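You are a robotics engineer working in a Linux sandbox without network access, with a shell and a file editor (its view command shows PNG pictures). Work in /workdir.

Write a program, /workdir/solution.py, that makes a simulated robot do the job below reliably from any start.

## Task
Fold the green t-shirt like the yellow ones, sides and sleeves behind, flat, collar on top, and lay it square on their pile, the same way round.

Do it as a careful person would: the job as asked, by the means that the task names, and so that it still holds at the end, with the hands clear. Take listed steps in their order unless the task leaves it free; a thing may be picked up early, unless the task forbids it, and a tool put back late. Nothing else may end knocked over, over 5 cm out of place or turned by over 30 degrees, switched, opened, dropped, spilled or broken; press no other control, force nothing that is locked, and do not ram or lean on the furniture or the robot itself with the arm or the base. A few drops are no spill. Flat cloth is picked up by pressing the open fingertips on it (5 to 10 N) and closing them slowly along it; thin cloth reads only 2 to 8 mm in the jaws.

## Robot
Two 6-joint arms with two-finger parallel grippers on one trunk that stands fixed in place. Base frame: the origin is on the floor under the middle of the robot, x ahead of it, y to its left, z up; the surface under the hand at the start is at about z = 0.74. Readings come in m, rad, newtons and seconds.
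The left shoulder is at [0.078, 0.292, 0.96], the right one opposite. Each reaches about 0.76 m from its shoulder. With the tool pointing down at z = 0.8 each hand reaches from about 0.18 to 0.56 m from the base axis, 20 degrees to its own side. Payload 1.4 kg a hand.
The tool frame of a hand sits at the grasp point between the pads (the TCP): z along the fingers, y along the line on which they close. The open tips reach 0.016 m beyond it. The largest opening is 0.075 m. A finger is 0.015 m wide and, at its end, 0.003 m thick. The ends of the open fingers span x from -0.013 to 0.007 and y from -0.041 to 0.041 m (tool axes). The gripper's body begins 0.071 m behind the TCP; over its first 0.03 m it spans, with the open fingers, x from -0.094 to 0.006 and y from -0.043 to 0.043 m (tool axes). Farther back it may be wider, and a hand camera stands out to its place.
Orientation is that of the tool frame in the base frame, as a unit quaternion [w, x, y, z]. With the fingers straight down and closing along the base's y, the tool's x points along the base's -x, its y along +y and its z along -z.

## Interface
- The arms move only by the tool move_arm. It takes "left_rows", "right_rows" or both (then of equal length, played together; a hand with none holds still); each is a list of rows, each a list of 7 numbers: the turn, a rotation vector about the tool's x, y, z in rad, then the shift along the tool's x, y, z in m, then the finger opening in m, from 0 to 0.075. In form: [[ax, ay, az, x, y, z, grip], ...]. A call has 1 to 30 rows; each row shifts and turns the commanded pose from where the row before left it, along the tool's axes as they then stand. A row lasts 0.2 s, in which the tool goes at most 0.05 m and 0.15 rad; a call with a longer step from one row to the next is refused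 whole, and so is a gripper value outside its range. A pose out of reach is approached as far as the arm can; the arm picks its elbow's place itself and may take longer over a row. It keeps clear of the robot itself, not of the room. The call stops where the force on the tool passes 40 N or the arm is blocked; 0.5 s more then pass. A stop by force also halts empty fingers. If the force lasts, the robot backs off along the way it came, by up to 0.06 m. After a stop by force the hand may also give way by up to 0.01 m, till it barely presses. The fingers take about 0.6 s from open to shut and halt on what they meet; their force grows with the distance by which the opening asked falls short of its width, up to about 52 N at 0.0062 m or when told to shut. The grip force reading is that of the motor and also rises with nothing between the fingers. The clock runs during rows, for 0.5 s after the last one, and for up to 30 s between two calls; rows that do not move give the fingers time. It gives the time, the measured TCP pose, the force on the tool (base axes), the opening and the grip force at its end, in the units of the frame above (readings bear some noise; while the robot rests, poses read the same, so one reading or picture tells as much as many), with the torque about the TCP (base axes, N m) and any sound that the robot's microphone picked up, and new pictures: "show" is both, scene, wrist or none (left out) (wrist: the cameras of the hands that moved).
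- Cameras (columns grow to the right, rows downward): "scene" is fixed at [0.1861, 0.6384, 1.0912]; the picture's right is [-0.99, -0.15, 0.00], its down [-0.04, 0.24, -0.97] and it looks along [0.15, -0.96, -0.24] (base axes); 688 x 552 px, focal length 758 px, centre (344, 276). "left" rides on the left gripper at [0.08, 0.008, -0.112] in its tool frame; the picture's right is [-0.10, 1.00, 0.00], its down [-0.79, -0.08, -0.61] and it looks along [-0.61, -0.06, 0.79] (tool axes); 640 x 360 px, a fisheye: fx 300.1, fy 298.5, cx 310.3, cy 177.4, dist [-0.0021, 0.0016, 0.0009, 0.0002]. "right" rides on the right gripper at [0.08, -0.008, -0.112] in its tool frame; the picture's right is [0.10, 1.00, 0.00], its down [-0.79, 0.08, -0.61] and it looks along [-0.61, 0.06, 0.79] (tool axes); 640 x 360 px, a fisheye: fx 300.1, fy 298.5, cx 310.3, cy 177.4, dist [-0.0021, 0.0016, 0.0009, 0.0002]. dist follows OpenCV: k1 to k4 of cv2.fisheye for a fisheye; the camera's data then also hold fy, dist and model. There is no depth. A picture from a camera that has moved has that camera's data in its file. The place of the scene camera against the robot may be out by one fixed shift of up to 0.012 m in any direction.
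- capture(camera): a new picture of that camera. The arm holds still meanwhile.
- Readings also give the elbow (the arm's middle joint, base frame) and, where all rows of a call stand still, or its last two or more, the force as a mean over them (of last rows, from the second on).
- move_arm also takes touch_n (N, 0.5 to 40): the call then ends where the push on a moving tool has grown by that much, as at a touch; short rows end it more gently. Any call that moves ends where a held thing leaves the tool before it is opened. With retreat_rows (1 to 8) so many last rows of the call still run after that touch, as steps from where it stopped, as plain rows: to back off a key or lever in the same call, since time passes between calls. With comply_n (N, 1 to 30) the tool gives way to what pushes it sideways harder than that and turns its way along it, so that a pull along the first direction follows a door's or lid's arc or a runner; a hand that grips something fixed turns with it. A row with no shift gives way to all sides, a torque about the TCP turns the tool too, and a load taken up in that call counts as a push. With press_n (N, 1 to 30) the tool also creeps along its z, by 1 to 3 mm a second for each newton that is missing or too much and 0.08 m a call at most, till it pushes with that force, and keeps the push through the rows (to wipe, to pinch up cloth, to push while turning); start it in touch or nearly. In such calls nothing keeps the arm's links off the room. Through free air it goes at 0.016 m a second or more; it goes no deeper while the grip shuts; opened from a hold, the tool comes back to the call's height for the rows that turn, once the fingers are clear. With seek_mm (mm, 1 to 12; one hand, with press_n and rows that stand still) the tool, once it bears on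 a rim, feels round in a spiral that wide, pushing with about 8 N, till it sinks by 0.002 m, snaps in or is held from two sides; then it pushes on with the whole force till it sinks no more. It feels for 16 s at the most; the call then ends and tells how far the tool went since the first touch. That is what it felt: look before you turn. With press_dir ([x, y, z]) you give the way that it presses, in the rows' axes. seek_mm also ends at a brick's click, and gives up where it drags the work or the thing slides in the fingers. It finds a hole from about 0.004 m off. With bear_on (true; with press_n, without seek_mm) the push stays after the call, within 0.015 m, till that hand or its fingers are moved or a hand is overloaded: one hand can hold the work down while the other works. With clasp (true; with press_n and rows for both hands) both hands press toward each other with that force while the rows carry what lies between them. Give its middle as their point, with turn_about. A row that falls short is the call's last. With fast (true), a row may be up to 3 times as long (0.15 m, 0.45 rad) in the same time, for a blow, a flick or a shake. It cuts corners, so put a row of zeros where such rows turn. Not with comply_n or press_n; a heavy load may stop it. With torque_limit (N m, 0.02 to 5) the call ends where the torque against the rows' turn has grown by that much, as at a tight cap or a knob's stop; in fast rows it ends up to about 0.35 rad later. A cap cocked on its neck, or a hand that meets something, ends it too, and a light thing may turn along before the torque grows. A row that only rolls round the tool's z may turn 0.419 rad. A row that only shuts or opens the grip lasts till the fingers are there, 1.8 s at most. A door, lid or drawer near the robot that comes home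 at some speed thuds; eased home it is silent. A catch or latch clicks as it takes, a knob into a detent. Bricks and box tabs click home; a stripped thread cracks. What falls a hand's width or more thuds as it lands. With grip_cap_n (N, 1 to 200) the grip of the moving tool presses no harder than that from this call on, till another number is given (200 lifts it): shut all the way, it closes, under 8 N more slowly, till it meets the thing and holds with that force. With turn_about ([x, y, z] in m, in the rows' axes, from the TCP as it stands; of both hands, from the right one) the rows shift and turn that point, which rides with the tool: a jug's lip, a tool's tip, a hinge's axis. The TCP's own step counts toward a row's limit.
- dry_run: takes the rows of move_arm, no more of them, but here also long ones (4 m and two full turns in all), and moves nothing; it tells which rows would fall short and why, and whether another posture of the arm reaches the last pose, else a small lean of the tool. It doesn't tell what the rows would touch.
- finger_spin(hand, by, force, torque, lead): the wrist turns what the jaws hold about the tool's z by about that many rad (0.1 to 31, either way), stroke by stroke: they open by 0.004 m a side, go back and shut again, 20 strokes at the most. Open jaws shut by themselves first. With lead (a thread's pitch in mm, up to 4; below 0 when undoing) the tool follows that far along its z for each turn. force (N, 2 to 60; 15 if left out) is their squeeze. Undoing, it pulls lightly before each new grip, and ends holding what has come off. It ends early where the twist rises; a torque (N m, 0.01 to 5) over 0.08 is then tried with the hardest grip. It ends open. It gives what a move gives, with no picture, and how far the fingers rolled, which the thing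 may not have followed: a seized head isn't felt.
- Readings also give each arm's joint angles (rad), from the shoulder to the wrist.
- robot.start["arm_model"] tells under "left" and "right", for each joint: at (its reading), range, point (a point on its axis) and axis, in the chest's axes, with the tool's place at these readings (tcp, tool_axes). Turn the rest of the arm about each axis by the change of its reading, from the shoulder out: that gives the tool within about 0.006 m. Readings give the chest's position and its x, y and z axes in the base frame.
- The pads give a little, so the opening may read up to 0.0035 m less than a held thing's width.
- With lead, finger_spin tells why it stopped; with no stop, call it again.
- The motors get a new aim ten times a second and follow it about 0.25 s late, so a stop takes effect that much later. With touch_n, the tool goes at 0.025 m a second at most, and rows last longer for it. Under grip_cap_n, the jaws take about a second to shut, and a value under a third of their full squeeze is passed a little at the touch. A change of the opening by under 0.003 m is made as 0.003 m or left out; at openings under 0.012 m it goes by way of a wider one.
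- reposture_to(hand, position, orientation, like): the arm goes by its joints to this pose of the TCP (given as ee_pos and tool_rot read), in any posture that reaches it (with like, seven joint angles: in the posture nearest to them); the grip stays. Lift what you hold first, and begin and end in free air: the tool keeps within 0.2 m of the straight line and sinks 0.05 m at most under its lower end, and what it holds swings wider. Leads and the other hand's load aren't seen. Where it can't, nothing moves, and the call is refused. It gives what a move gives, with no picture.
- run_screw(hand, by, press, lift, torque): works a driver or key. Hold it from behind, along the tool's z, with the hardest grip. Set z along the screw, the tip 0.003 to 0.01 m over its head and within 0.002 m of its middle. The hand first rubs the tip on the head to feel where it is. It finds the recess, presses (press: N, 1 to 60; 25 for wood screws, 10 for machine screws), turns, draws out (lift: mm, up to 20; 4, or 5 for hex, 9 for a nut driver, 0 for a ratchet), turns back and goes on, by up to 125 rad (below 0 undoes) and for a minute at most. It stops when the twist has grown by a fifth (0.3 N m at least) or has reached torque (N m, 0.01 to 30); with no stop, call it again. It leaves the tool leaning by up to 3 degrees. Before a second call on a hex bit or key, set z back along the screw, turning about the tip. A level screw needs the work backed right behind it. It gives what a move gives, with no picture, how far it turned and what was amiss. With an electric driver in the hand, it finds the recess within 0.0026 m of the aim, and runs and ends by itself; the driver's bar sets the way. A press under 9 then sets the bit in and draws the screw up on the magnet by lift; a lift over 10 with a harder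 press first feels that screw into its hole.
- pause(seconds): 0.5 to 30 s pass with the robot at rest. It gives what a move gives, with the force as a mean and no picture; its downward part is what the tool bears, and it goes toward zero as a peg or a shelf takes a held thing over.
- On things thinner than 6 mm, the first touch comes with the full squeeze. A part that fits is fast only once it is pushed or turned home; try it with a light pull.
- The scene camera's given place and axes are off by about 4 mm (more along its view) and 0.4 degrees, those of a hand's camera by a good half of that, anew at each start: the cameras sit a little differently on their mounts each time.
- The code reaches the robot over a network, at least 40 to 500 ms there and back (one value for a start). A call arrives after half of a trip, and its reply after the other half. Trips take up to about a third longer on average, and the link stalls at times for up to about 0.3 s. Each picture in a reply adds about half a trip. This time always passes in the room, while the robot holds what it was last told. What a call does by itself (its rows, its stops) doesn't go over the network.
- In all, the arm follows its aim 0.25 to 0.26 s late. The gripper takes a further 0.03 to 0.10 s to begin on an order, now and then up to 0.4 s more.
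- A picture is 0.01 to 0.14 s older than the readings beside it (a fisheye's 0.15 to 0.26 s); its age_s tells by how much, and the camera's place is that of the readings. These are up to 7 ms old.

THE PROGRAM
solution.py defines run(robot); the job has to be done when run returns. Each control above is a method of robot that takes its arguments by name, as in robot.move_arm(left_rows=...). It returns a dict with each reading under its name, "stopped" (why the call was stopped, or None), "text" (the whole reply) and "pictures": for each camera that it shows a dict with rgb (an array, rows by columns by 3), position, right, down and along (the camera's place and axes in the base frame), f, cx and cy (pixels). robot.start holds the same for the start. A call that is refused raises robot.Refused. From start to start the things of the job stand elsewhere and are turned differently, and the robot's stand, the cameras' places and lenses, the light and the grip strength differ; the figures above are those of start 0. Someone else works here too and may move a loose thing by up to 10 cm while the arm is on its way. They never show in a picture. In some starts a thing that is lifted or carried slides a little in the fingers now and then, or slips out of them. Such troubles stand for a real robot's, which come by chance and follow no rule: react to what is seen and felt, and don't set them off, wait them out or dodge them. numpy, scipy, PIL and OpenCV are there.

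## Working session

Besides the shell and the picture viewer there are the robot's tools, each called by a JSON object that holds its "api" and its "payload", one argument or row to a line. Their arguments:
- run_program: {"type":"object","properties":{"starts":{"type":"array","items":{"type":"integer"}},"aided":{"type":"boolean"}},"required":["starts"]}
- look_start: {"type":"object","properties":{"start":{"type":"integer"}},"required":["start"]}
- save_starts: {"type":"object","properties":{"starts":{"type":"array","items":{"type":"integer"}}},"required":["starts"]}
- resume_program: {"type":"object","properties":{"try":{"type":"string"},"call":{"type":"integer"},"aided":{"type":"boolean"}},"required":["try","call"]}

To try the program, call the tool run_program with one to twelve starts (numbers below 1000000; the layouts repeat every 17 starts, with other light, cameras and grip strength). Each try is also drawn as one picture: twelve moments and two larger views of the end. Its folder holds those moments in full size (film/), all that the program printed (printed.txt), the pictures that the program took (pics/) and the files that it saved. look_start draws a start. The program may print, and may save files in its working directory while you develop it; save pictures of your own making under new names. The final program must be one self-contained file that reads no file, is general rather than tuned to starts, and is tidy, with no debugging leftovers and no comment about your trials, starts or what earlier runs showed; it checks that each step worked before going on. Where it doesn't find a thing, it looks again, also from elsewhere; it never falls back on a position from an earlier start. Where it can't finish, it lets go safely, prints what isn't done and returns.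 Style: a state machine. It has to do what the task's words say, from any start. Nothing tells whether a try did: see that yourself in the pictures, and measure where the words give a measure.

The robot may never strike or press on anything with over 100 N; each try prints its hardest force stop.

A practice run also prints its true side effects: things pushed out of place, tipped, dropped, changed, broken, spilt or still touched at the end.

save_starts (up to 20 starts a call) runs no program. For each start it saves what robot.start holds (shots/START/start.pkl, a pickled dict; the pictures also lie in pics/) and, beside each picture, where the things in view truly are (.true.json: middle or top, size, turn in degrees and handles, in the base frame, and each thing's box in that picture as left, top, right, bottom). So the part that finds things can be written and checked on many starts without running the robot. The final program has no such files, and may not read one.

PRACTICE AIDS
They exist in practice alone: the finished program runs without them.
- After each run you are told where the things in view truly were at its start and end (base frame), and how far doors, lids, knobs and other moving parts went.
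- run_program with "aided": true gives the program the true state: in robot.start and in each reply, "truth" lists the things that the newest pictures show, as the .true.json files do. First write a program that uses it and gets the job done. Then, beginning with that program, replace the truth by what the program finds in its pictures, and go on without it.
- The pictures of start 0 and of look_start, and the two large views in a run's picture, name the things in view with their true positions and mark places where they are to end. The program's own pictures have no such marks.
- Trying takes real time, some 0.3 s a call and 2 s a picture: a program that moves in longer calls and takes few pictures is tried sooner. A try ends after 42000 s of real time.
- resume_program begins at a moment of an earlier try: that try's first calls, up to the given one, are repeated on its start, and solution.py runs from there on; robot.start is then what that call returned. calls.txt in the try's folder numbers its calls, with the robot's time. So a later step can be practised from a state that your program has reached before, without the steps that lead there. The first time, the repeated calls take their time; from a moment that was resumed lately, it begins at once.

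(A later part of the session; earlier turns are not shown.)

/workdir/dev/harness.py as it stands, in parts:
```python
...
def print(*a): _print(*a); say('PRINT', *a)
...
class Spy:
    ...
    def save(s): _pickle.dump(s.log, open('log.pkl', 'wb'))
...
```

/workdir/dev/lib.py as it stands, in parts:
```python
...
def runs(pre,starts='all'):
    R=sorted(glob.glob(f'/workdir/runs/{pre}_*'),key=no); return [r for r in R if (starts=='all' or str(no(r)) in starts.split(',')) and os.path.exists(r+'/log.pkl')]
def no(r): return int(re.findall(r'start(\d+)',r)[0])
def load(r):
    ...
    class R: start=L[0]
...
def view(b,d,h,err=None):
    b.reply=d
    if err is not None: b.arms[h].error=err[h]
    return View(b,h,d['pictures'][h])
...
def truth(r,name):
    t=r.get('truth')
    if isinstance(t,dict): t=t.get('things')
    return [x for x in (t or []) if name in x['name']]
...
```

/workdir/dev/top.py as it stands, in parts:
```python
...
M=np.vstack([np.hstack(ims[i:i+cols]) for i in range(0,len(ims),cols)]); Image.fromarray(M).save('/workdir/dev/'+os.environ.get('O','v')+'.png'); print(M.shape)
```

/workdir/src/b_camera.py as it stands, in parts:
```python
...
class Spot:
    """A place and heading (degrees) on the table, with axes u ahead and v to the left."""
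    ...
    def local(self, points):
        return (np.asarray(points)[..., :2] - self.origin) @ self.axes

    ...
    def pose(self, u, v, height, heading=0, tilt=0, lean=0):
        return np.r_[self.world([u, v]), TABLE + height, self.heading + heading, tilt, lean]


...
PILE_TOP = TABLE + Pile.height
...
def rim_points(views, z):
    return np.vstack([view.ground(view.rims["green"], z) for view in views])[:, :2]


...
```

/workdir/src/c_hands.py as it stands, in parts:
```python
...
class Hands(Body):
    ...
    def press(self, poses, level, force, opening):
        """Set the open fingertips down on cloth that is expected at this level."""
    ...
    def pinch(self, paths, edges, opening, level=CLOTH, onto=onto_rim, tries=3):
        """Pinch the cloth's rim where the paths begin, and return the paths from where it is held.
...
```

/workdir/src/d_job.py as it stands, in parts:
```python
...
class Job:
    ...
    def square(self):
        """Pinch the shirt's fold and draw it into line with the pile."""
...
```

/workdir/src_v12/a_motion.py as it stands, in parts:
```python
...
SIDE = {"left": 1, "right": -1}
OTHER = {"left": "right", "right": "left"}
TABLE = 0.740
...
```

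View /workdir/dev/v.png

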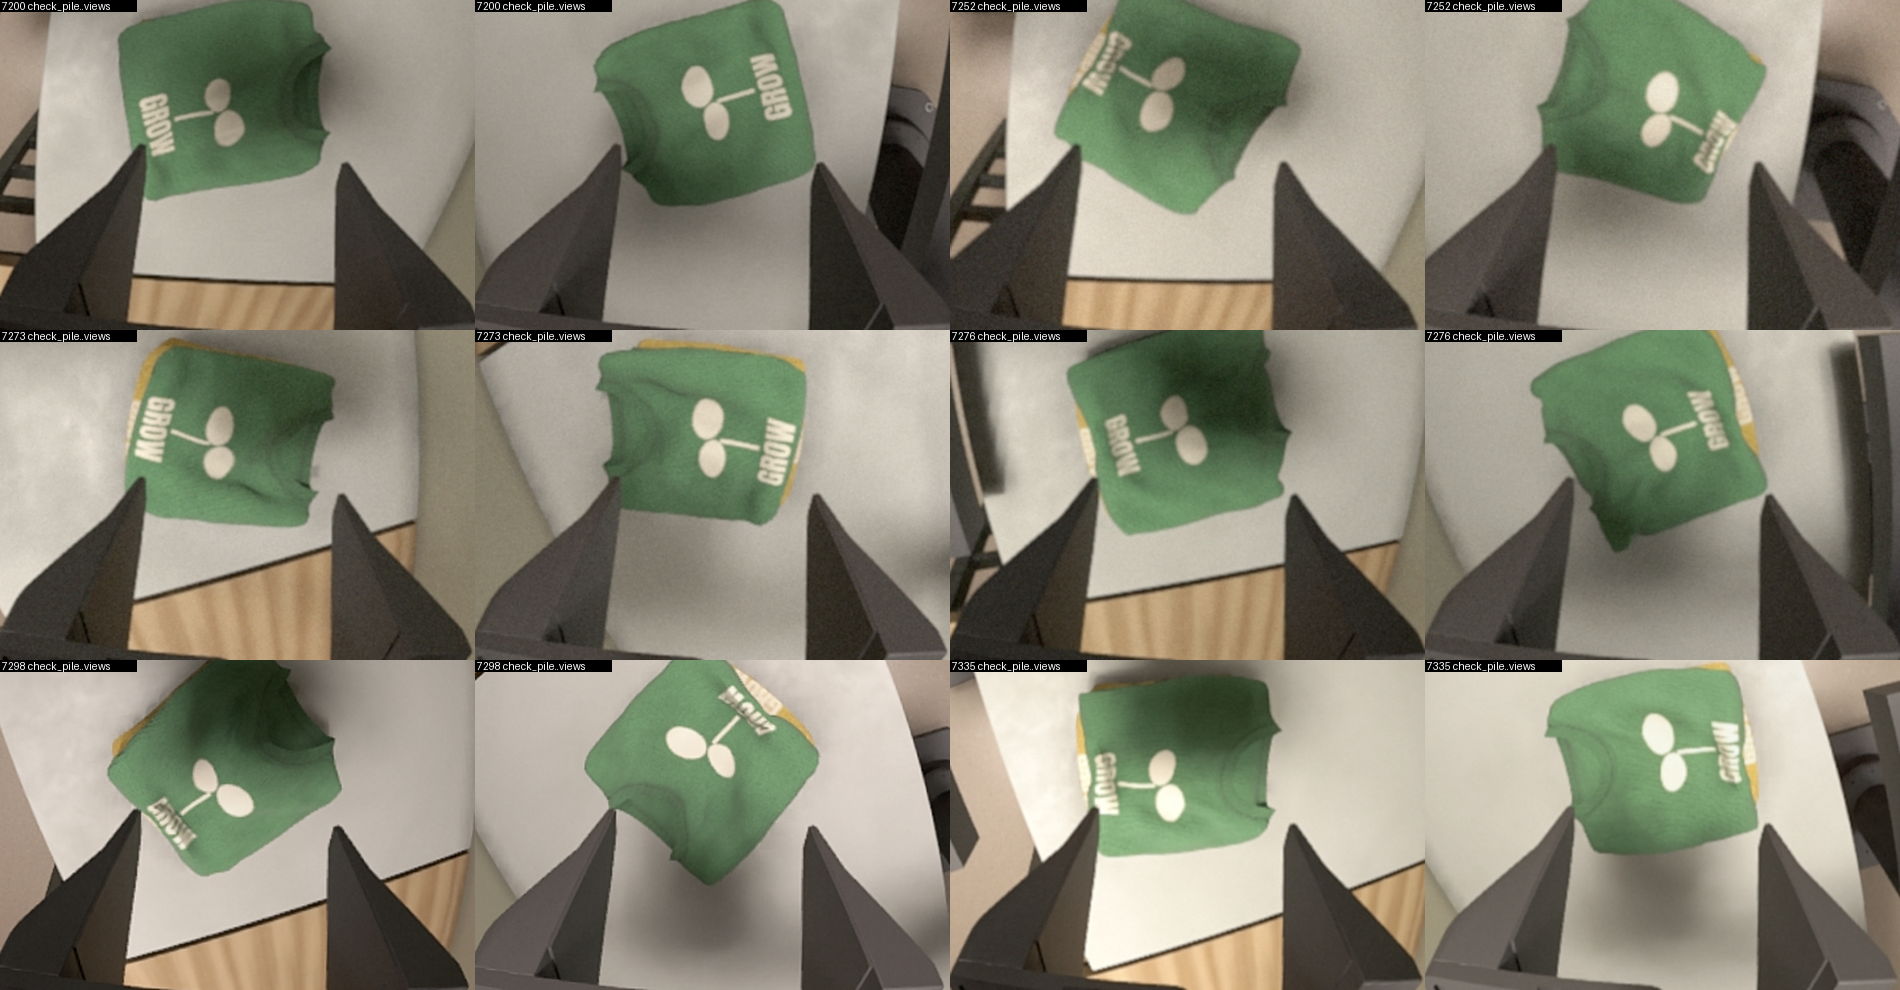

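```bash
cd /workdir; cd dev; export OMP_NUM_THREADS=1; sed -i "s/L\[i-1\]\['tag'\].endswith('press')/'press' in L[i-1]['tag']/" c30.py; python c30.py 019 | cut -c1-200; grep -h "fold_half" ../runs/019_start7276/say.txt | cut -c1-200
```

```text
7166 1 l w 1.9      lean 25 head -69 tilt -0.4 op 33 zc  0.9 dz  0.4 out [373.  82.] in [342.  71.] side   8 gap   2 F 11 drag 11 dt 5.9
7252 1 l w 4.5      lean 29 head -74 tilt -0.8 op 33 zc  1.5 dz  0.1 out [371.  78.] in [339.  69.] side  12 gap  -4 F 8 drag -1 dt 5.7
7226 1 l w 2.9      lean 29 head -73 tilt -0.2 op 33 zc  2.0 dz  0.6 out [381.  67.] in [349.  58.] side   9 gap  10 F 9 drag 12 dt 5.6
7149 1 l w 2.1      lean 30 head -73 tilt -0.1 op 33 zc  1.0 dz  0.0 out [374.  87.] in [343.  77.] side  12 gap  -3 F 10 drag 7 dt 1.2
7183 1 l w 2.9      lean 30 head -72 tilt -0.1 op 33 zc  0.4 dz -0.0 out [372.  78.] in [340.  68.] side  11 gap  -1 F 9 drag 8 dt 6.0
7200 2 l w 3.6      lean 31 head -75 tilt  0.3 op 38 zc  1.1 dz  0.1 out [367.  76.] in [330.  67.] side  11 gap  10 F 8 drag 6 dt 5.7
7200 1 l w 4.1      lean 31 head -72 tilt -0.1 op 33 zc  0.6 dz  0.3 out [371.  75.] in [340.  65.] side  12 gap  -1 F 9 drag 10 dt 5.7
7276 2 l w 5.2      lean 33 head -70 tilt -1.5 op 38 zc  3.6 dz  0.3 out [360.  83.] in [324.  70.] side  13 gap  -6 F 6 drag 3 dt 1.6
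7273 1 l w 4.2      lean 34 head -75 tilt -0.1 op 33 zc -0.6 dz  0.0 out [385.  70.] in [353.  61.] side  11 gap  -1 F 10 drag 10 dt 5.5
7317 1 l w 4.7      lean 35 head -69 tilt -0.2 op 33 zc  2.0 dz  0.4 out [375.  84.] in [345.  72.] side  13 gap  -2 F 9 drag 13 dt 5.8
7335 1 l w 4.8      lean 36 head -68 tilt -0.3 op 33 zc  3.1 dz  0.8 out [377.  61.] in [347.  49.] side  14 gap   7 F 7 drag 8 dt 5.6
7223 1 l w 4.9      lean 36 head -76 tilt -0.3 op 33 zc  1.8 dz  0.7 out [383.  72.] in [352.  64.] side  12 gap  -8 F 8 drag 7 dt 5.9
7276 1 l w 3.7      lean 38 head -76 tilt -0.5 op 33 zc  3.9 dz -0.0 out [363.  74.] in [331.  65.] side   8 gap  -5 F 6 drag 6 dt 5.7
7298 1 l w 2.7      lean 39 head -79 tilt  0.5 op 33 zc  2.2 dz -0.3 out [379.  68.] in [347.  61.] side  13 gap  -3 F 7 drag 15 dt 5.6
7223 1 r w 3.0      lean 32 head -75 tilt -0.0 op 33 zc  2.5 dz  0.1 out [372.  72.] in [340.  64.] side  13 gap   5 F 11 drag 7 dt 5.9
7317 1 r w 1.9      lean 32 head -72 tilt -0.1 op 33 zc  1.6 dz  0.2 out [383.  70.] in [351.  59.] side   9 gap  -3 F 8 drag 13 dt 5.8
7252 1 r w 3.8      lean 32 head -75 tilt -0.6 op 33 zc  1.9 dz  0.2 out [366.  80.] in [334.  71.] side   3 gap  -9 F 8 drag -1 dt 5.7
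7335 1 r w 4.3      lean 34 head -71 tilt -0.8 op 34 zc  1.4 dz  0.4 out [372.  78.] in [340.  67.] side   9 gap  -4 F 9 drag 8 dt 5.6
7276 1 r w 0.0 MISS lean 34 head -73 tilt -0.5 op 33 zc  2.7 dz -0.4 out [372.  73.] in [341.  63.] side  10 gap  -3 F 8 drag 6 dt 5.7
7273 1 r w 3.1      lean 36 head -76 tilt -0.3 op 33 zc -1.0 dz  0.3 out [380.  71.] in [348.  63.] side  11 gap  -8 F 8 drag 10 dt 5.5
7226 1 r w 1.8      lean 37 head -68 tilt -1.4 op 33 zc  4.7 dz  0.2 out [358.  87.] in [327.  74.] side   7 gap  -6 F 8 drag 12 dt 5.6
7200 1 r w 0.0 MISS lean 38 head -70 tilt  0.4 op 33 zc  3.5 dz  0.1 out [379.  75.] in [348.  64.] side  12 gap  -1 F 6 drag 10 dt 5.7
7149 1 r w 1.6      lean 38 head -70 tilt  0.4 op 33 zc  3.3 dz  0.1 out [379.  72.] in [348.  61.] side  13 gap  -5 F 6 drag 7 dt 1.2
7276 2 r w 2.6      lean 39 head -76 tilt -0.5 op 38 zc  2.1 dz  0.1 out [364.  74.] in [327.  64.] side  10 gap  -7 F 8 drag 3 dt 1.6
7298 1 r w 1.8      lean 40 head -70 tilt  0.1 op 33 zc  2.0 dz  0.3 out [378.  62.] in [347.  50.] side  16 gap  -6 F 8 drag 15 dt 5.6
7200 2 r w 2.9      lean 42 head -71 tilt  0.2 op 38 zc  3.2 dz  0.4 out [372.  72.] in [336.  60.] side  17 gap  -1 F 7 drag 6 dt 5.7
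7166 1 r w 2.4      lean 44 head -73 tilt  0.3 op 33 zc  3.4 dz -0.1 out [374.  72.] in [343.  62.] side  12 gap  -2 F 6 drag 11 dt 5.9
7183 1 r w 1.9      lean 44 head -67 tilt  0.6 op 33 zc  3.6 dz  0.1 out [382.  63.] in [352.  51.] side  15 gap  -3 F 7 drag 8 dt 6.0
47 fold_half1.hover.go n=5 t=82.3 rt=1692 | l [601,80,779,-74,0,34] d[-5,12,-2] F[-4,1,0] w=49.6/0 | r [579,-77,781,61,-1,24] d[-11,-9,0] F[-3,-1,0] w=48.8/0
48 fold_half1.views n=1 t=83.2 rt=1710 | l [605,75,782,-74,0,35] d[1,1,2] F[-5,1,0] w=49.6/0 | r [581,-73,780,61,0,26] d[-4,-1,-2] F[2,2,0] w=48.8/0
49 fold_half1.pinch.hover.go n=1 t=85.2 rt=1730 | l [603,72,784,-81,2,38] d[6,-1,2] F[0,0,1] w=49.6/0 | r [583,-59,777,65,1,31] d[-5,-2,-5] F[5,2,-1] w=48.8/0
50 fold_half1.pinch.views n=1 t=86.1 rt=1740 | l [602,72,784,-81,2,38] d[2,-1,1] F[1,0,1] w=49.6/0 | r [584,-57,778,65,1,32] d[-1,1,-1] F[4,2,-1] w=48.8/0
51 fold_half1.pinch.press n=3 t=87.6 rt=1769 | l [592,75,753,-82,0,37] d[-2,0,3] F[-1,0,2] w=33.7/0 | r [587,-56,756,66,0,32] d[0,0,6] F[-1,-1,1] w=32.9/0
52 fold_half1.pinch.press.still n=5 t=89.9 rt=1836 | l [594,70,750,-82,-1,38] d[0,-5,-1] F[-5,2,6] w=32.6/1 | r [589,-53,748,66,1,34] d[3,3,-2] F[-2,-1,8] w=32.9/0
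53 fold_half1.pinch.still n=1 t=95.6 rt=2049 | l [595,67,750,-83,0,39] d[0,-7,4] F[-4,2,6] w=3.7/16 | r [590,-50,748,66,1,34] d[3,6,4] F[-1,0,7] w=0.0/40
54 fold_half1.pinch.rise n=2 t=96.9 rt=2096 | r [596,-47,782,66,0,34] d[5,2,-6] F[1,0,-1] w=0.0/40
55 fold_half1.pinch.still n=1 t=98.1 rt=2145 | r [593,-48,783,66,0,34] d[3,1,-6] F[-1,-1,-1] w=41.4/0
PRINT fold_half: the fingers got no hold of the cloth
61 fold_half2.hover.go n=5 t=108.6 rt=2241 | l [600,78,781,-71,1,31] d[-5,10,0] F[-5,1,0] w=53.6/0 | r [606,-77,778,70,-1,33] d[1,-10,-3] F[-4,-1,1] w=54.4/0
62 fold_half2.views n=1 t=109.5 rt=2246 | l [601,75,782,-71,1,32] d[-1,2,1] F[-5,2,0] w=53.6/0 | r [606,-74,780,71,-1,34] d[1,-2,-1] F[-5,-2,1] w=54.4/0
63 fold_half2.pinch.hover.go n=1 t=111.0 rt=2250 | l [604,74,783,-70,1,32] d[4,1,1] F[-5,1,0] w=53.6/0 | r [598,-60,780,74,0,36] d[1,-3,-2] F[2,0,0] w=54.4/0
64 fold_half2.pinch.views n=1 t=111.9 rt=2254 | l [603,74,783,-70,1,32] d[1,1,0] F[-6,1,0] w=53.6/0 | r [598,-58,780,75,0,37] d[0,0,-1] F[1,0,0] w=54.4/0
65 fold_half2.pinch.press n=3 t=113.6 rt=2285 | l [591,79,751,-69,-1,32] d[-4,2,0] F[1,0,7] w=37.7/0 | r [593,-58,753,75,0,37] d[-2,0,2] F[0,0,1] w=38.5/0
66 fold_half2.pinch.press.still n=5 t=116.0 rt=2358 | l [592,78,750,-70,-1,33] d[-3,0,-1] F[-1,2,6] w=37.7/0 | r [595,-53,749,76,1,39] d[0,5,-3] F[0,-3,8] w=37.7/0
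67 fold_half2.pinch.still n=1 t=117.6 rt=2416 | l [594,75,750,-70,-1,34] d[-1,-3,4] F[1,0,9] w=5.2/35 | r [595,-50,749,76,0,39] d[0,7,4] F[1,-1,8] w=2.6/31
68 fold_half2.carry n=17 t=121.9 rt=2561 | l [254,88,765,-93,15,32] d[-8,4,-5] F[0,0,1] w=4.8/34 | r [250,-62,759,95,-15,38] d[-8,-10,-11] F[-1,0,1] w=2.2/52
69 fold_half2.release.still n=1 t=127.8 rt=2763 | l [259,85,768,-92,16,33] d[-3,1,-2] F[0,-1,1] w=24.1/0 | r [255,-59,762,94,-16,39] d[-4,-7,-8] F[0,0,-1] w=24.4/0
70 fold_half2.release n=4 t=129.6 rt=2818 | l [228,92,815,-98,10,30] d[0,-4,1] F[1,0,-2] w=24.1/0 | r [225,-72,802,102,-11,44] d[2,-5,-6] F[0,0,-1] w=24.4/0
```

```bash
cd /workdir; cd dev; export OMP_NUM_THREADS=1; cat c24.py; cat > c34.py <<'E'
# what makes the side folds' half width vary
from lib import *
rows=[]
for pre in sys.argv[1:]:
  for r in runs(pre):
    L,b=load(r); T=[d['tag'] for d in L]
    if 'check_strip1.views' not in T or 'fold_side3.carry' in T: continue
    for n,side in ((1,'right'),(2,'left')):
        k=SIDE[side]; o=OTHER[side]; I=[i for i,t in enumerate(T) if t==f'fold_side{n}.carry']
        iv=[i for i,t in enumerate(T) if t==f'fold_side{n}.pinch.views'][-1]; ia=min(i for i,t in enumerate(T) if i>I[-1] and t.startswith('check') and t.endswith('views'))
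        S=Spot(*L[iv]['job']['shirt'])
        def P(i):
            g=truth(L[i],'green')[0]; c=S.local(np.array(g['own_corners']+[g['neck']]))*[1,k]*1000
            return dict(hem=c[0 if k<0 else 1],ohem=c[1 if k<0 else 0],cuff=c[3 if k<0 else 2],neck=c[4])
        def H(i,h): b.reply=L[i]; return S.local(b.pose(h))*[1,k]*1000
        p0,p1,p2,p3=P(iv),P(I[0]-1),P(I[-1]),P(ia)
        v=view(b,L[ia],side); R=S.local(rim_points([v],TABLE+.008))*[1,k]*1000; R=R[(R[:,1]>40)&(R[:,1]<140)]
        e=[np.median(R[abs(R[:,0]-u)<12,1]) for u in (30,150,270,345)]
        dh,dn=(p3['ohem']-p0['ohem'])[1],(p3['neck']-p0['neck'])[1]
        wh=e[0]-(p0['hem'][1]-150.5)-dh; ws=e[3]-p3['neck'][1]; wc=e[2]-p3['neck'][1]
        print(f"{no(r)} v{no(r)//17%12%4} {side[0]} HEM w {wh:3.0f} press {H(I[0]-2,o)[1]-p0['hem'][1]:3.0f} shut {H(I[0]-1,o)[1]-p0['hem'][1]:3.0f} end {H(I[-1],o)[1]-p0['hem'][1]+150.5:3.0f} corner {p2['hem'][1]-p0['hem'][1]+150.5:3.0f}>{p3['hem'][1]-p0['hem'][1]+150.5:3.0f} body {(p1['ohem']-p0['ohem'])[1]:3.0f}>{dh:3.0f} g {L[I[0]][o+'_gripper_width']*1000:.1f}"
              f" | CUFF w {wc:3.0f} {ws:3.0f} press {(H(I[0]-2,side)-p0['cuff']).round()} shut {(H(I[0]-1,side)-p0['cuff']).round()} end {(H(I[-1],side)-p0['neck']+[385,0]).round()} corner {(p3['cuff']-p0['neck']+[385,0]).round()} neck {(p1['neck']-p0['neck'])[1]:3.0f}>{(p2['neck']-p0['neck'])[1]:3.0f}>{dn:3.0f} g {L[I[0]][side+'_gripper_width']*1000:.1f}")
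E
python c34.py 018 019 | sort -k3,3 -s
```

```text
from lib import *
# usage: c24.py RUN: half widths of the strip (from the true neck) and full widths
for r in runs(*sys.argv[1:3]):
    L,b=load(r); i=[i for i,d in enumerate(L) if d['tag']=='check_strip1.views'][0]; d=L[i]; S=Spot(*L[i+1]['job']['shirt']); N=Spot(*L[i+1]['job']['neck']); g=truth(d,'green')
    nk=S.local(g[0]['neck'] if g else N.world([.382,0])); out={}
    for h in HANDS:
        P=S.local(rim_points([view(b,d,h)],TABLE+.007))-[0,nk[1]]; P=P[P[:,1]*SIDE[h]>.045]
        out[h]=np.array([np.median(abs(P[abs(P[:,0]-u)<.01,1])) if (abs(P[:,0]-u)<.01).any() else 0 for u in (.04,.12,.2,.26,.32,.355)])*1000
    print(no(r),'v',no(r)//17%12,'R',out['right'].round().astype(int),'L',out['left'].round().astype(int),'W',(out['left']+out['right']).round().astype(int),'neck est err %.0f'%(1000*(S.local(N.world([.382,0]))[1]-nk[1])))
6129 v0 l HEM w  65 press -11 shut  -9 end  30 corner  36> 30 body  49> 26 g 1.1 | CUFF w  84  82 press [-18.  -9.] shut [-14. -12.] end [289. -22.] corner [291. -19.] neck  10> 12>  6 g 1.9
6151 v1 l HEM w  71 press  -9 shut -11 end  31 corner  48> 11 body  10>  6 g 2.9 | CUFF w  79  73 press [-27.  -6.] shut [-24.  -9.] end [282. -16.] corner [300. -21.] neck  12> 13> 13 g 1.5
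6170 v2 l HEM w  90 press  -0 shut  -2 end  42 corner  44> 44 body  10>  7 g 2.0 | CUFF w  81  77 press [-22.  -5.] shut [-17.  -9.] end [282. -14.] corner [287. -21.] neck  15> 17> 17 g 2.0
6175 v3 l HEM w  82 press  -8 shut -12 end  30 corner  46> 35 body  10>  2 g 1.8 | CUFF w  88  86 press [-23.  -3.] shut [-18.  -9.] end [284. -20.] corner [290. -31.] neck   4>  5>  6 g 1.8
6200 v0 l HEM w  73 press -10 shut -11 end  32 corner  33> 23 body   9>  6 g 2.2 | CUFF w  82  79 press [-26.  -9.] shut [-22. -14.] end [286. -19.] corner [296. -24.] neck   8> 10> 10 g 1.8
6224 v2 l HEM w  86 press  -7 shut  -8 end  34 corner  40> 37 body  13> 14 g 1.9 | CUFF w  88  80 press [-18.  -2.] shut [-12.  -6.] end [287. -16.] corner [272. -38.] neck   5>  6>  6 g 2.2
6240 v3 l HEM w  71 press -12 shut -12 end  28 corner  44> 26 body  13> 12 g 1.3 | CUFF w  78  85 press [-23.  -3.] shut [-19.  -7.] end [280. -15.] corner [297. -15.] neck   7> 12> 12 g 1.5
6259 v0 l HEM w  71 press -10 shut -11 end  31 corner  28> 21 body  17>  8 g 3.2 | CUFF w  77  77 press [-22.  -4.] shut [-18.  -8.] end [285. -14.] corner [301. -13.] neck  14> 16> 19 g 1.8
6279 v1 l HEM w  78 press  -8 shut -10 end  29 corner  34> 26 body  14>  7 g 3.2 | CUFF w  91  90 press [-18.  -3.] shut [-13.  -8.] end [283. -17.] corner [290. -12.] neck   5>  7>  7 g 1.8
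6300 v2 l HEM w  83 press  -4 shut  -9 end  32 corner  32> 19 body   5> -0 g 2.3 | CUFF w 100 101 press [-20.  -5.] shut [-15. -10.] end [304. -13.] corner [308. -18.] neck   8>  8>  8 g 2.1
6318 v3 l HEM w  71 press -13 shut -18 end  38 corner  47> 15 body  13>  8 g 3.4 | CUFF w  87  86 press [-15.  -1.] shut [-15.  -1.] end [288. -21.] corner [294. -38.] neck  -1>  0>  0 g 1.5
7149 v0 l HEM w  94 press  -7 shut  -7 end  44 corner  48> 47 body  10>  4 g 1.6 | CUFF w  91  93 press [-21.  -4.] shut [-17.  -7.] end [289.  -4.] corner [298. -17.] neck   7>  9>  9 g 1.6
7166 v1 l HEM w  87 press  -7 shut  -7 end  45 corner  53> 42 body   9>  5 g 1.6 | CUFF w  70  81 press [-20.  -7.] shut [-18. -12.] end [286. -15.] corner [304. -16.] neck  11> 13> 13 g 2.2
7183 v2 l HEM w  79 press  -8 shut  -8 end  42 corner  51> 41 body   7>  0 g 1.7 | CUFF w  69  88 press [-20.  -9.] shut [-16. -12.] end [305. -20.] corner [314. -15.] neck   8> 11> 13 g 1.9
7200 v3 l HEM w  90 press  -7 shut  -7 end  43 corner  46> 43 body  11>  7 g 1.9 | CUFF w  84  79 press [-17.  -8.] shut [-14. -12.] end [279. -11.] corner [284. -15.] neck   7> 10> 10 g 1.9
7223 v0 l HEM w  89 press  -4 shut  -9 end  46 corner  46> 39 body   7>  5 g 2.4 | CUFF w  96  84 press [-19.  -3.] shut [-16.  -7.] end [289.  -3.] corner [280. -16.] neck  11> 11> -2 g 1.9
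7226 v1 l HEM w  80 press  -7 shut -11 end  41 corner  38> 25 body   8>  6 g 2.2 | CUFF w  75  72 press [-21.  -4.] shut [-17.  -8.] end [290.  -8.] corner [302.  -3.] neck   8> 10> 10 g 1.8
7252 v2 l HEM w  81 press  -6 shut  -9 end  42 corner  47> 37 body  10>  8 g 1.9 | CUFF w  79  82 press [-25.  -4.] shut [-22.  -8.] end [296.  -7.] corner [316.  -7.] neck  11> 12> 12 g 1.9
7273 v3 l HEM w  88 press  -3 shut  -5 end  46 corner  53> 40 body  11>  9 g 1.8 | CUFF w  90  80 press [-28.  -7.] shut [-24. -11.] end [272.  -4.] corner [282. -10.] neck  14> 14> 14 g 1.8
7276 v0 l HEM w  95 press  -4 shut  -8 end  56 corner  62> 55 body  10>  9 g 1.9 | CUFF w  87  95 press [-15.  -8.] shut [-15.  -8.] end [291.  -8.] corner [311.  -2.] neck   1>  3>  4 g 1.5
7298 v1 l HEM w  83 press  -9 shut -12 end  41 corner  48> 37 body  11> 11 g 2.0 | CUFF w  89  90 press [-25.  -3.] shut [-20.  -7.] end [288.  -5.] corner [298. -16.] neck   7>  8>  8 g 1.5
7317 v2 l HEM w  87 press  -7 shut -13 end  41 corner  41> 32 body   5> -0 g 2.1 | CUFF w  94  96 press [-20.  -5.] shut [-16.  -9.] end [306.  -6.] corner [306. -21.] neck  10> 10>  8 g 1.9
7335 v3 l HEM w  74 press  -8 shut  -8 end  41 corner  53> 19 body  14>  7 g 2.5 | CUFF w  80  70 press [-21.  -7.] shut [-16. -11.] end [282.   3.] corner [295.  -1.] neck  11> 11> 10 g 1.8
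6129 v0 r HEM w  47 press -19 shut -18 end  21 corner  34> 36 body  12> 12 g 2.7 | CUFF w  50  72 press [-29.  -9.] shut [-25. -13.] end [275. -21.] corner [304. -20.] neck  12> 13> 13 g 1.5
6151 v1 r HEM w  72 press -14 shut -15 end  25 corner  25> 28 body  15> 15 g 1.5 | CUFF w  70  65 press [-27. -11.] shut [-21. -14.] end [281. -21.] corner [272. -51.] neck   7>  8>  8 g 1.8
6170 v2 r HEM w  71 press  -4 shut  -8 end  48 corner  45> 29 body  14> 13 g 2.5 | CUFF w  73  69 press [-17.  -7.] shut [-17.  -7.] end [297. -31.] corner [285. -59.] neck   1>  2>  1 g 2.0
6175 v3 r HEM w  85 press  -1 shut  -5 end  39 corner  32> 35 body  12>  6 g 1.4 | CUFF w  87  90 press [-15.  -5.] shut [-11.  -9.] end [292. -21.] corner [293. -31.] neck   7> 12> 12 g 1.8
6200 v0 r HEM w  78 press  -8 shut -11 end  34 corner  31> 22 body  11> 10 g 2.2 | CUFF w  80  82 press [-21.  -7.] shut [-18. -10.] end [286. -18.] corner [292. -44.] neck  11> 11> 11 g 1.6
6224 v2 r HEM w  65 press   2 shut  -1 end  42 corner  43> 18 body  12> 11 g 1.1 | CUFF w  79  87 press [-15.  -5.] shut [-11.  -8.] end [296. -20.] corner [309. -51.] neck   9> 10>  9 g 1.6
6240 v3 r HEM w  80 press  -1 shut  -3 end  38 corner  39> 38 body  11> 10 g 1.1 | CUFF w  88  88 press [-18. -11.] shut [-13. -14.] end [292. -22.] corner [291. -43.] neck   4>  6>  6 g 2.9
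6259 v0 r HEM w  70 press  -3 shut  -6 end  35 corner  40> 43 body  11> 11 g 1.2 | CUFF w  68  64 press [-22.  -4.] shut [-17.  -8.] end [285. -14.] corner [280. -55.] neck  17> 17> 17 g 1.8
6279 v1 r HEM w  76 press  -7 shut  -9 end  46 corner  43> 33 body  12> 12 g 2.2 | CUFF w  84  87 press [-16. -10.] shut [-16. -10.] end [297. -29.] corner [301. -52.] neck   2>  3>  3 g 3.1
6300 v2 r HEM w  66 press -10 shut -12 end  28 corner  34> 24 body  16> 13 g 2.1 | CUFF w  64  64 press [-28.  -8.] shut [-25. -12.] end [275. -20.] corner [292. -30.] neck  14> 15> 15 g 1.6
6318 v3 r HEM w  72 press  -2 shut  -7 end  38 corner  43> 20 body   9>  9 g 2.0 | CUFF w  80  80 press [-18.  -4.] shut [-14.  -8.] end [285. -19.] corner [294. -28.] neck   9> 13> 13 g 2.0
7149 v0 r HEM w  74 press -10 shut -12 end  41 corner  44> 36 body  13> 13 g 2.6 | CUFF w  86  82 press [-23.  -7.] shut [-18. -13.] end [288.  -9.] corner [284. -38.] neck   5>  6>  5 g 1.8
7166 v1 r HEM w  85 press  -8 shut -11 end  42 corner  39> 33 body   5>  5 g 1.9 | CUFF w  88  86 press [-21.  -5.] shut [-16. -10.] end [292.  -7.] corner [302. -15.] neck  11> 11> 10 g 1.6
7183 v2 r HEM w  74 press  -8 shut -11 end  41 corner  42> 22 body   4>  3 g 2.4 | CUFF w  76  79 press [-25.  -7.] shut [-21. -10.] end [299. -11.] corner [301. -40.] neck   5>  2>  2 g 1.7
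7200 v3 r HEM w  83 press -11 shut -12 end  37 corner  43> 48 body  10> 10 g 1.9 | CUFF w  91  91 press [-24. -10.] shut [-21. -14.] end [277.  -6.] corner [294. -20.] neck   6>  9>  9 g 1.9
7223 v0 r HEM w  76 press  -5 shut  -8 end  45 corner  42> 38 body  15> 15 g 2.2 | CUFF w  85  74 press [-24.  -5.] shut [-19.  -9.] end [284.  -6.] corner [279. -30.] neck  14> 15> 15 g 1.6
7226 v1 r HEM w  77 press  -6 shut  -8 end  45 corner  41> 39 body  14> 14 g 2.2 | CUFF w  85  97 press [-16.  -3.] shut [-11.  -6.] end [291.  -8.] corner [305.  -3.] neck   4>  4>  4 g 1.4
7252 v2 r HEM w  69 press  -3 shut  -7 end  45 corner  40> 15 body   8>  7 g 2.6 | CUFF w  75  87 press [-21.  -0.] shut [-17.  -6.] end [301.  -1.] corner [317. -29.] neck   8> 10> 10 g 1.6
7273 v3 r HEM w  62 press  -9 shut  -9 end  37 corner  36> 15 body  16> 15 g 2.1 | CUFF w  78  72 press [-25. -15.] shut [-20. -18.] end [282.  -7.] corner [293.   8.] neck   3>  5>  5 g 2.1
7276 v0 r HEM w  77 press  -7 shut -12 end  44 corner  48> 42 body  12> 12 g 1.9 | CUFF w  75  83 press [-21.  -9.] shut [-16. -14.] end [293. -10.] corner [304. -21.] neck   7>  8>  8 g 2.2
7298 v1 r HEM w  71 press  -3 shut  -4 end  47 corner  43> 29 body  19> 18 g 2.2 | CUFF w  80  78 press [-22. -11.] shut [-16. -15.] end [290. -16.] corner [307. -12.] neck   6>  6>  6 g 2.0
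7317 v2 r HEM w  73 press  -7 shut -12 end  43 corner  37> 28 body   7>  6 g 2.5 | CUFF w  68  76 press [-21.  -6.] shut [-18. -10.] end [303.  -8.] corner [310. -39.] neck  20> 22> 21 g 1.5
7335 v3 r HEM w  62 press  -4 shut  -4 end  47 corner  44> 32 body  20> 18 g 3.4 | CUFF w  83  85 press [-16.  -9.] shut [-11. -13.] end [288.  -9.] corner [292. -37.] neck   4>  9>  9 g 2.9
```

```bash
cd /workdir; cd dev; export OMP_NUM_THREADS=1; O=v1 python top.py 6 019 7200,7276 0.18,0.70,-0.14,0.16,0.001 check_strip1.views check_strip2.views; O=v2 python top.py 6 018 6129,6170,6220 0.18,0.70,-0.14,0.16,0.001 check_strip1.views check_strip2.views; python -c "
from PIL import Image
a,b=Image.open('v1.png'),Image.open('v2.png'); M=Image.new('RGB',(a.size[0],a.size[1]+b.size[1])); M.paste(a,(0,0)); M.paste(b,(0,a.size[1])); M.save('v.png')"
```

```text
(520, 1806, 3)
(520, 1806, 3)
```

View /workdir/dev/v.png

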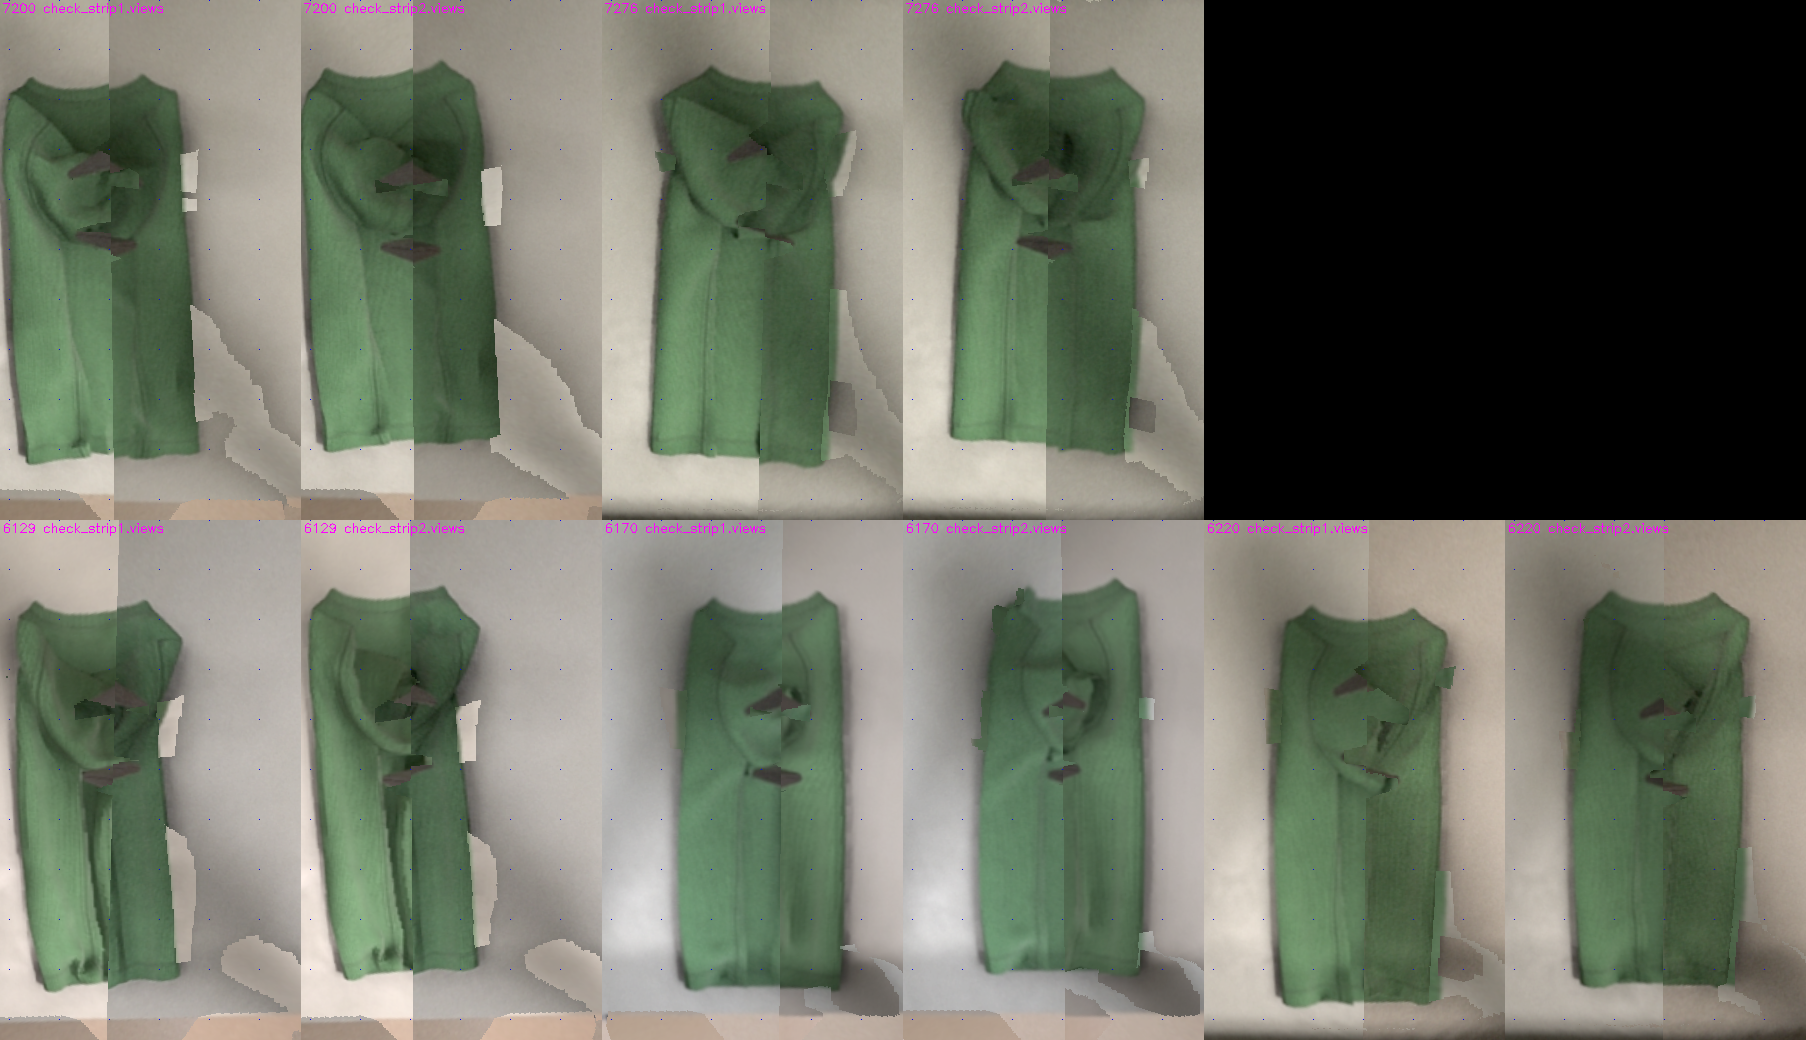

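```bash
cd /workdir; cd dev; export OMP_NUM_THREADS=1; python - <<'E'
from lib import *
for pre in ('011',):
  for r in runs(pre):
    L=pickle.load(open(r+'/log.pkl','rb'))
    print(r[-14:],[(d.get('tag'),round(1000*(truth(d,'green')[0]['top_z']-TABLE))) for d in L if truth(d,'green')])
for r in runs('019'):
    L=pickle.load(open(r+'/log.pkl','rb')); o={}
    for d in L:
        if truth(d,'green') and re.match('check_shirt|check_strip|check_pack|check_pile|square..pinch.press.still',d['tag']): o[d['tag'].split('.')[0][-7:]]=round(1000*(truth(d,'green')[0]['top_z']-(PILE_TOP if re.match('check_pile|square',d['tag']) else TABLE)))
    print(no(r),no(r)//17%4,o)
E
python tags.py 4 270 019 7200,7273,7335,7298 'fold_side1.carry#0/scene/200,120,640,360' 'fold_side1.carry#2/scene/200,120,640,360' 'fold_side2.carry#0/scene/200,120,640,360' 'square1.carry/scene/150,60,450,220'
```

```text
/011_start2202 [('start', 41), ('twist1 over', 41), ('twist1 down', 42), ('twist1 press', 42), ('twist1', 42), ('twist1 up', 40), ('twist1 done', 40), ('twist1 done', 40), ('twist1 done', 40), ('twist2 down', 40), ('twist2 press', 40), ('twist2', 39), ('twist2 up', 37), ('twist2 done', 37), ('twist2 done', 37), ('watch', 37), ('pack over', 37), ('pack down', 37), ('pack press', 38), ('pack shut', 38), ('carry0', 77), ('carry0', 77), ('carry1', 78), ('carry1', 78), ('carry2', 74), ('carry2', 73), ('pack open', 72), ('pack off', 72), ('end', 72), ('end', 72)]
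7149 0 {'_shirt1': 9, '_shirt2': 24, '_strip1': 30, 'k_pack1': 34, 'k_pile1': 33, 'square1': 31, 'k_pile2': 33}
7166 1 {'_shirt1': 11, '_shirt2': 26, '_strip1': 31, 'k_pack1': 33, 'k_pile1': 30, 'square1': 30, 'k_pile2': 32}
7183 2 {'_shirt1': 12, '_shirt2': 20, '_strip1': 28, 'k_pack1': 33, 'k_pile1': 36, 'square1': 37, 'k_pile2': 32}
7200 3 {'_shirt1': 9, '_shirt2': 27, '_strip1': 32, '_strip2': 32, 'k_pack1': 39, 'k_pile1': 39, 'square1': 37, 'k_pile2': 37}
7223 0 {'_shirt1': 8, '_shirt2': 28, '_strip1': 38, 'k_pack1': 39, 'k_pile1': 36, 'square1': 37, 'k_pile2': 37}
7226 1 {'_shirt1': 8, '_shirt2': 28, '_strip1': 40, 'k_pack1': 40, 'k_pile1': 34, 'square1': 32, 'k_pile2': 31}
7252 2 {'_shirt1': 8, '_shirt2': 22, '_strip1': 37, 'k_pack1': 34, 'k_pile1': 39, 'square1': 35, 'k_pile2': 35}
7273 3 {'_shirt1': 8, '_shirt2': 40, '_strip1': 49, 'k_pack1': 37, 'k_pile1': 36, 'square1': 35, 'k_pile2': 35}
7276 0 {'_shirt1': 9, '_shirt2': 27, '_strip1': 31, '_strip2': 27, 'k_pack1': 42, 'k_pile1': 36, 'square1': 34, 'k_pile2': 32}
7298 1 {'_shirt1': 8, '_shirt2': 34, '_strip1': 32, 'k_pack1': 37, 'k_pile1': 36, 'square1': 36, 'k_pile2': 37}
7317 2 {'_shirt1': 20, '_shirt2': 16, '_shirt3': 20, '_strip1': 26, 'k_pack1': 36, 'k_pile1': 33, 'square1': 32, 'k_pile2': 33}
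7335 3 {'_shirt1': 8, '_shirt2': 31, '_strip1': 38, 'k_pack1': 44, 'k_pile1': 41, 'square1': 39, 'k_pile2': 39}
(1991, 1080)
```

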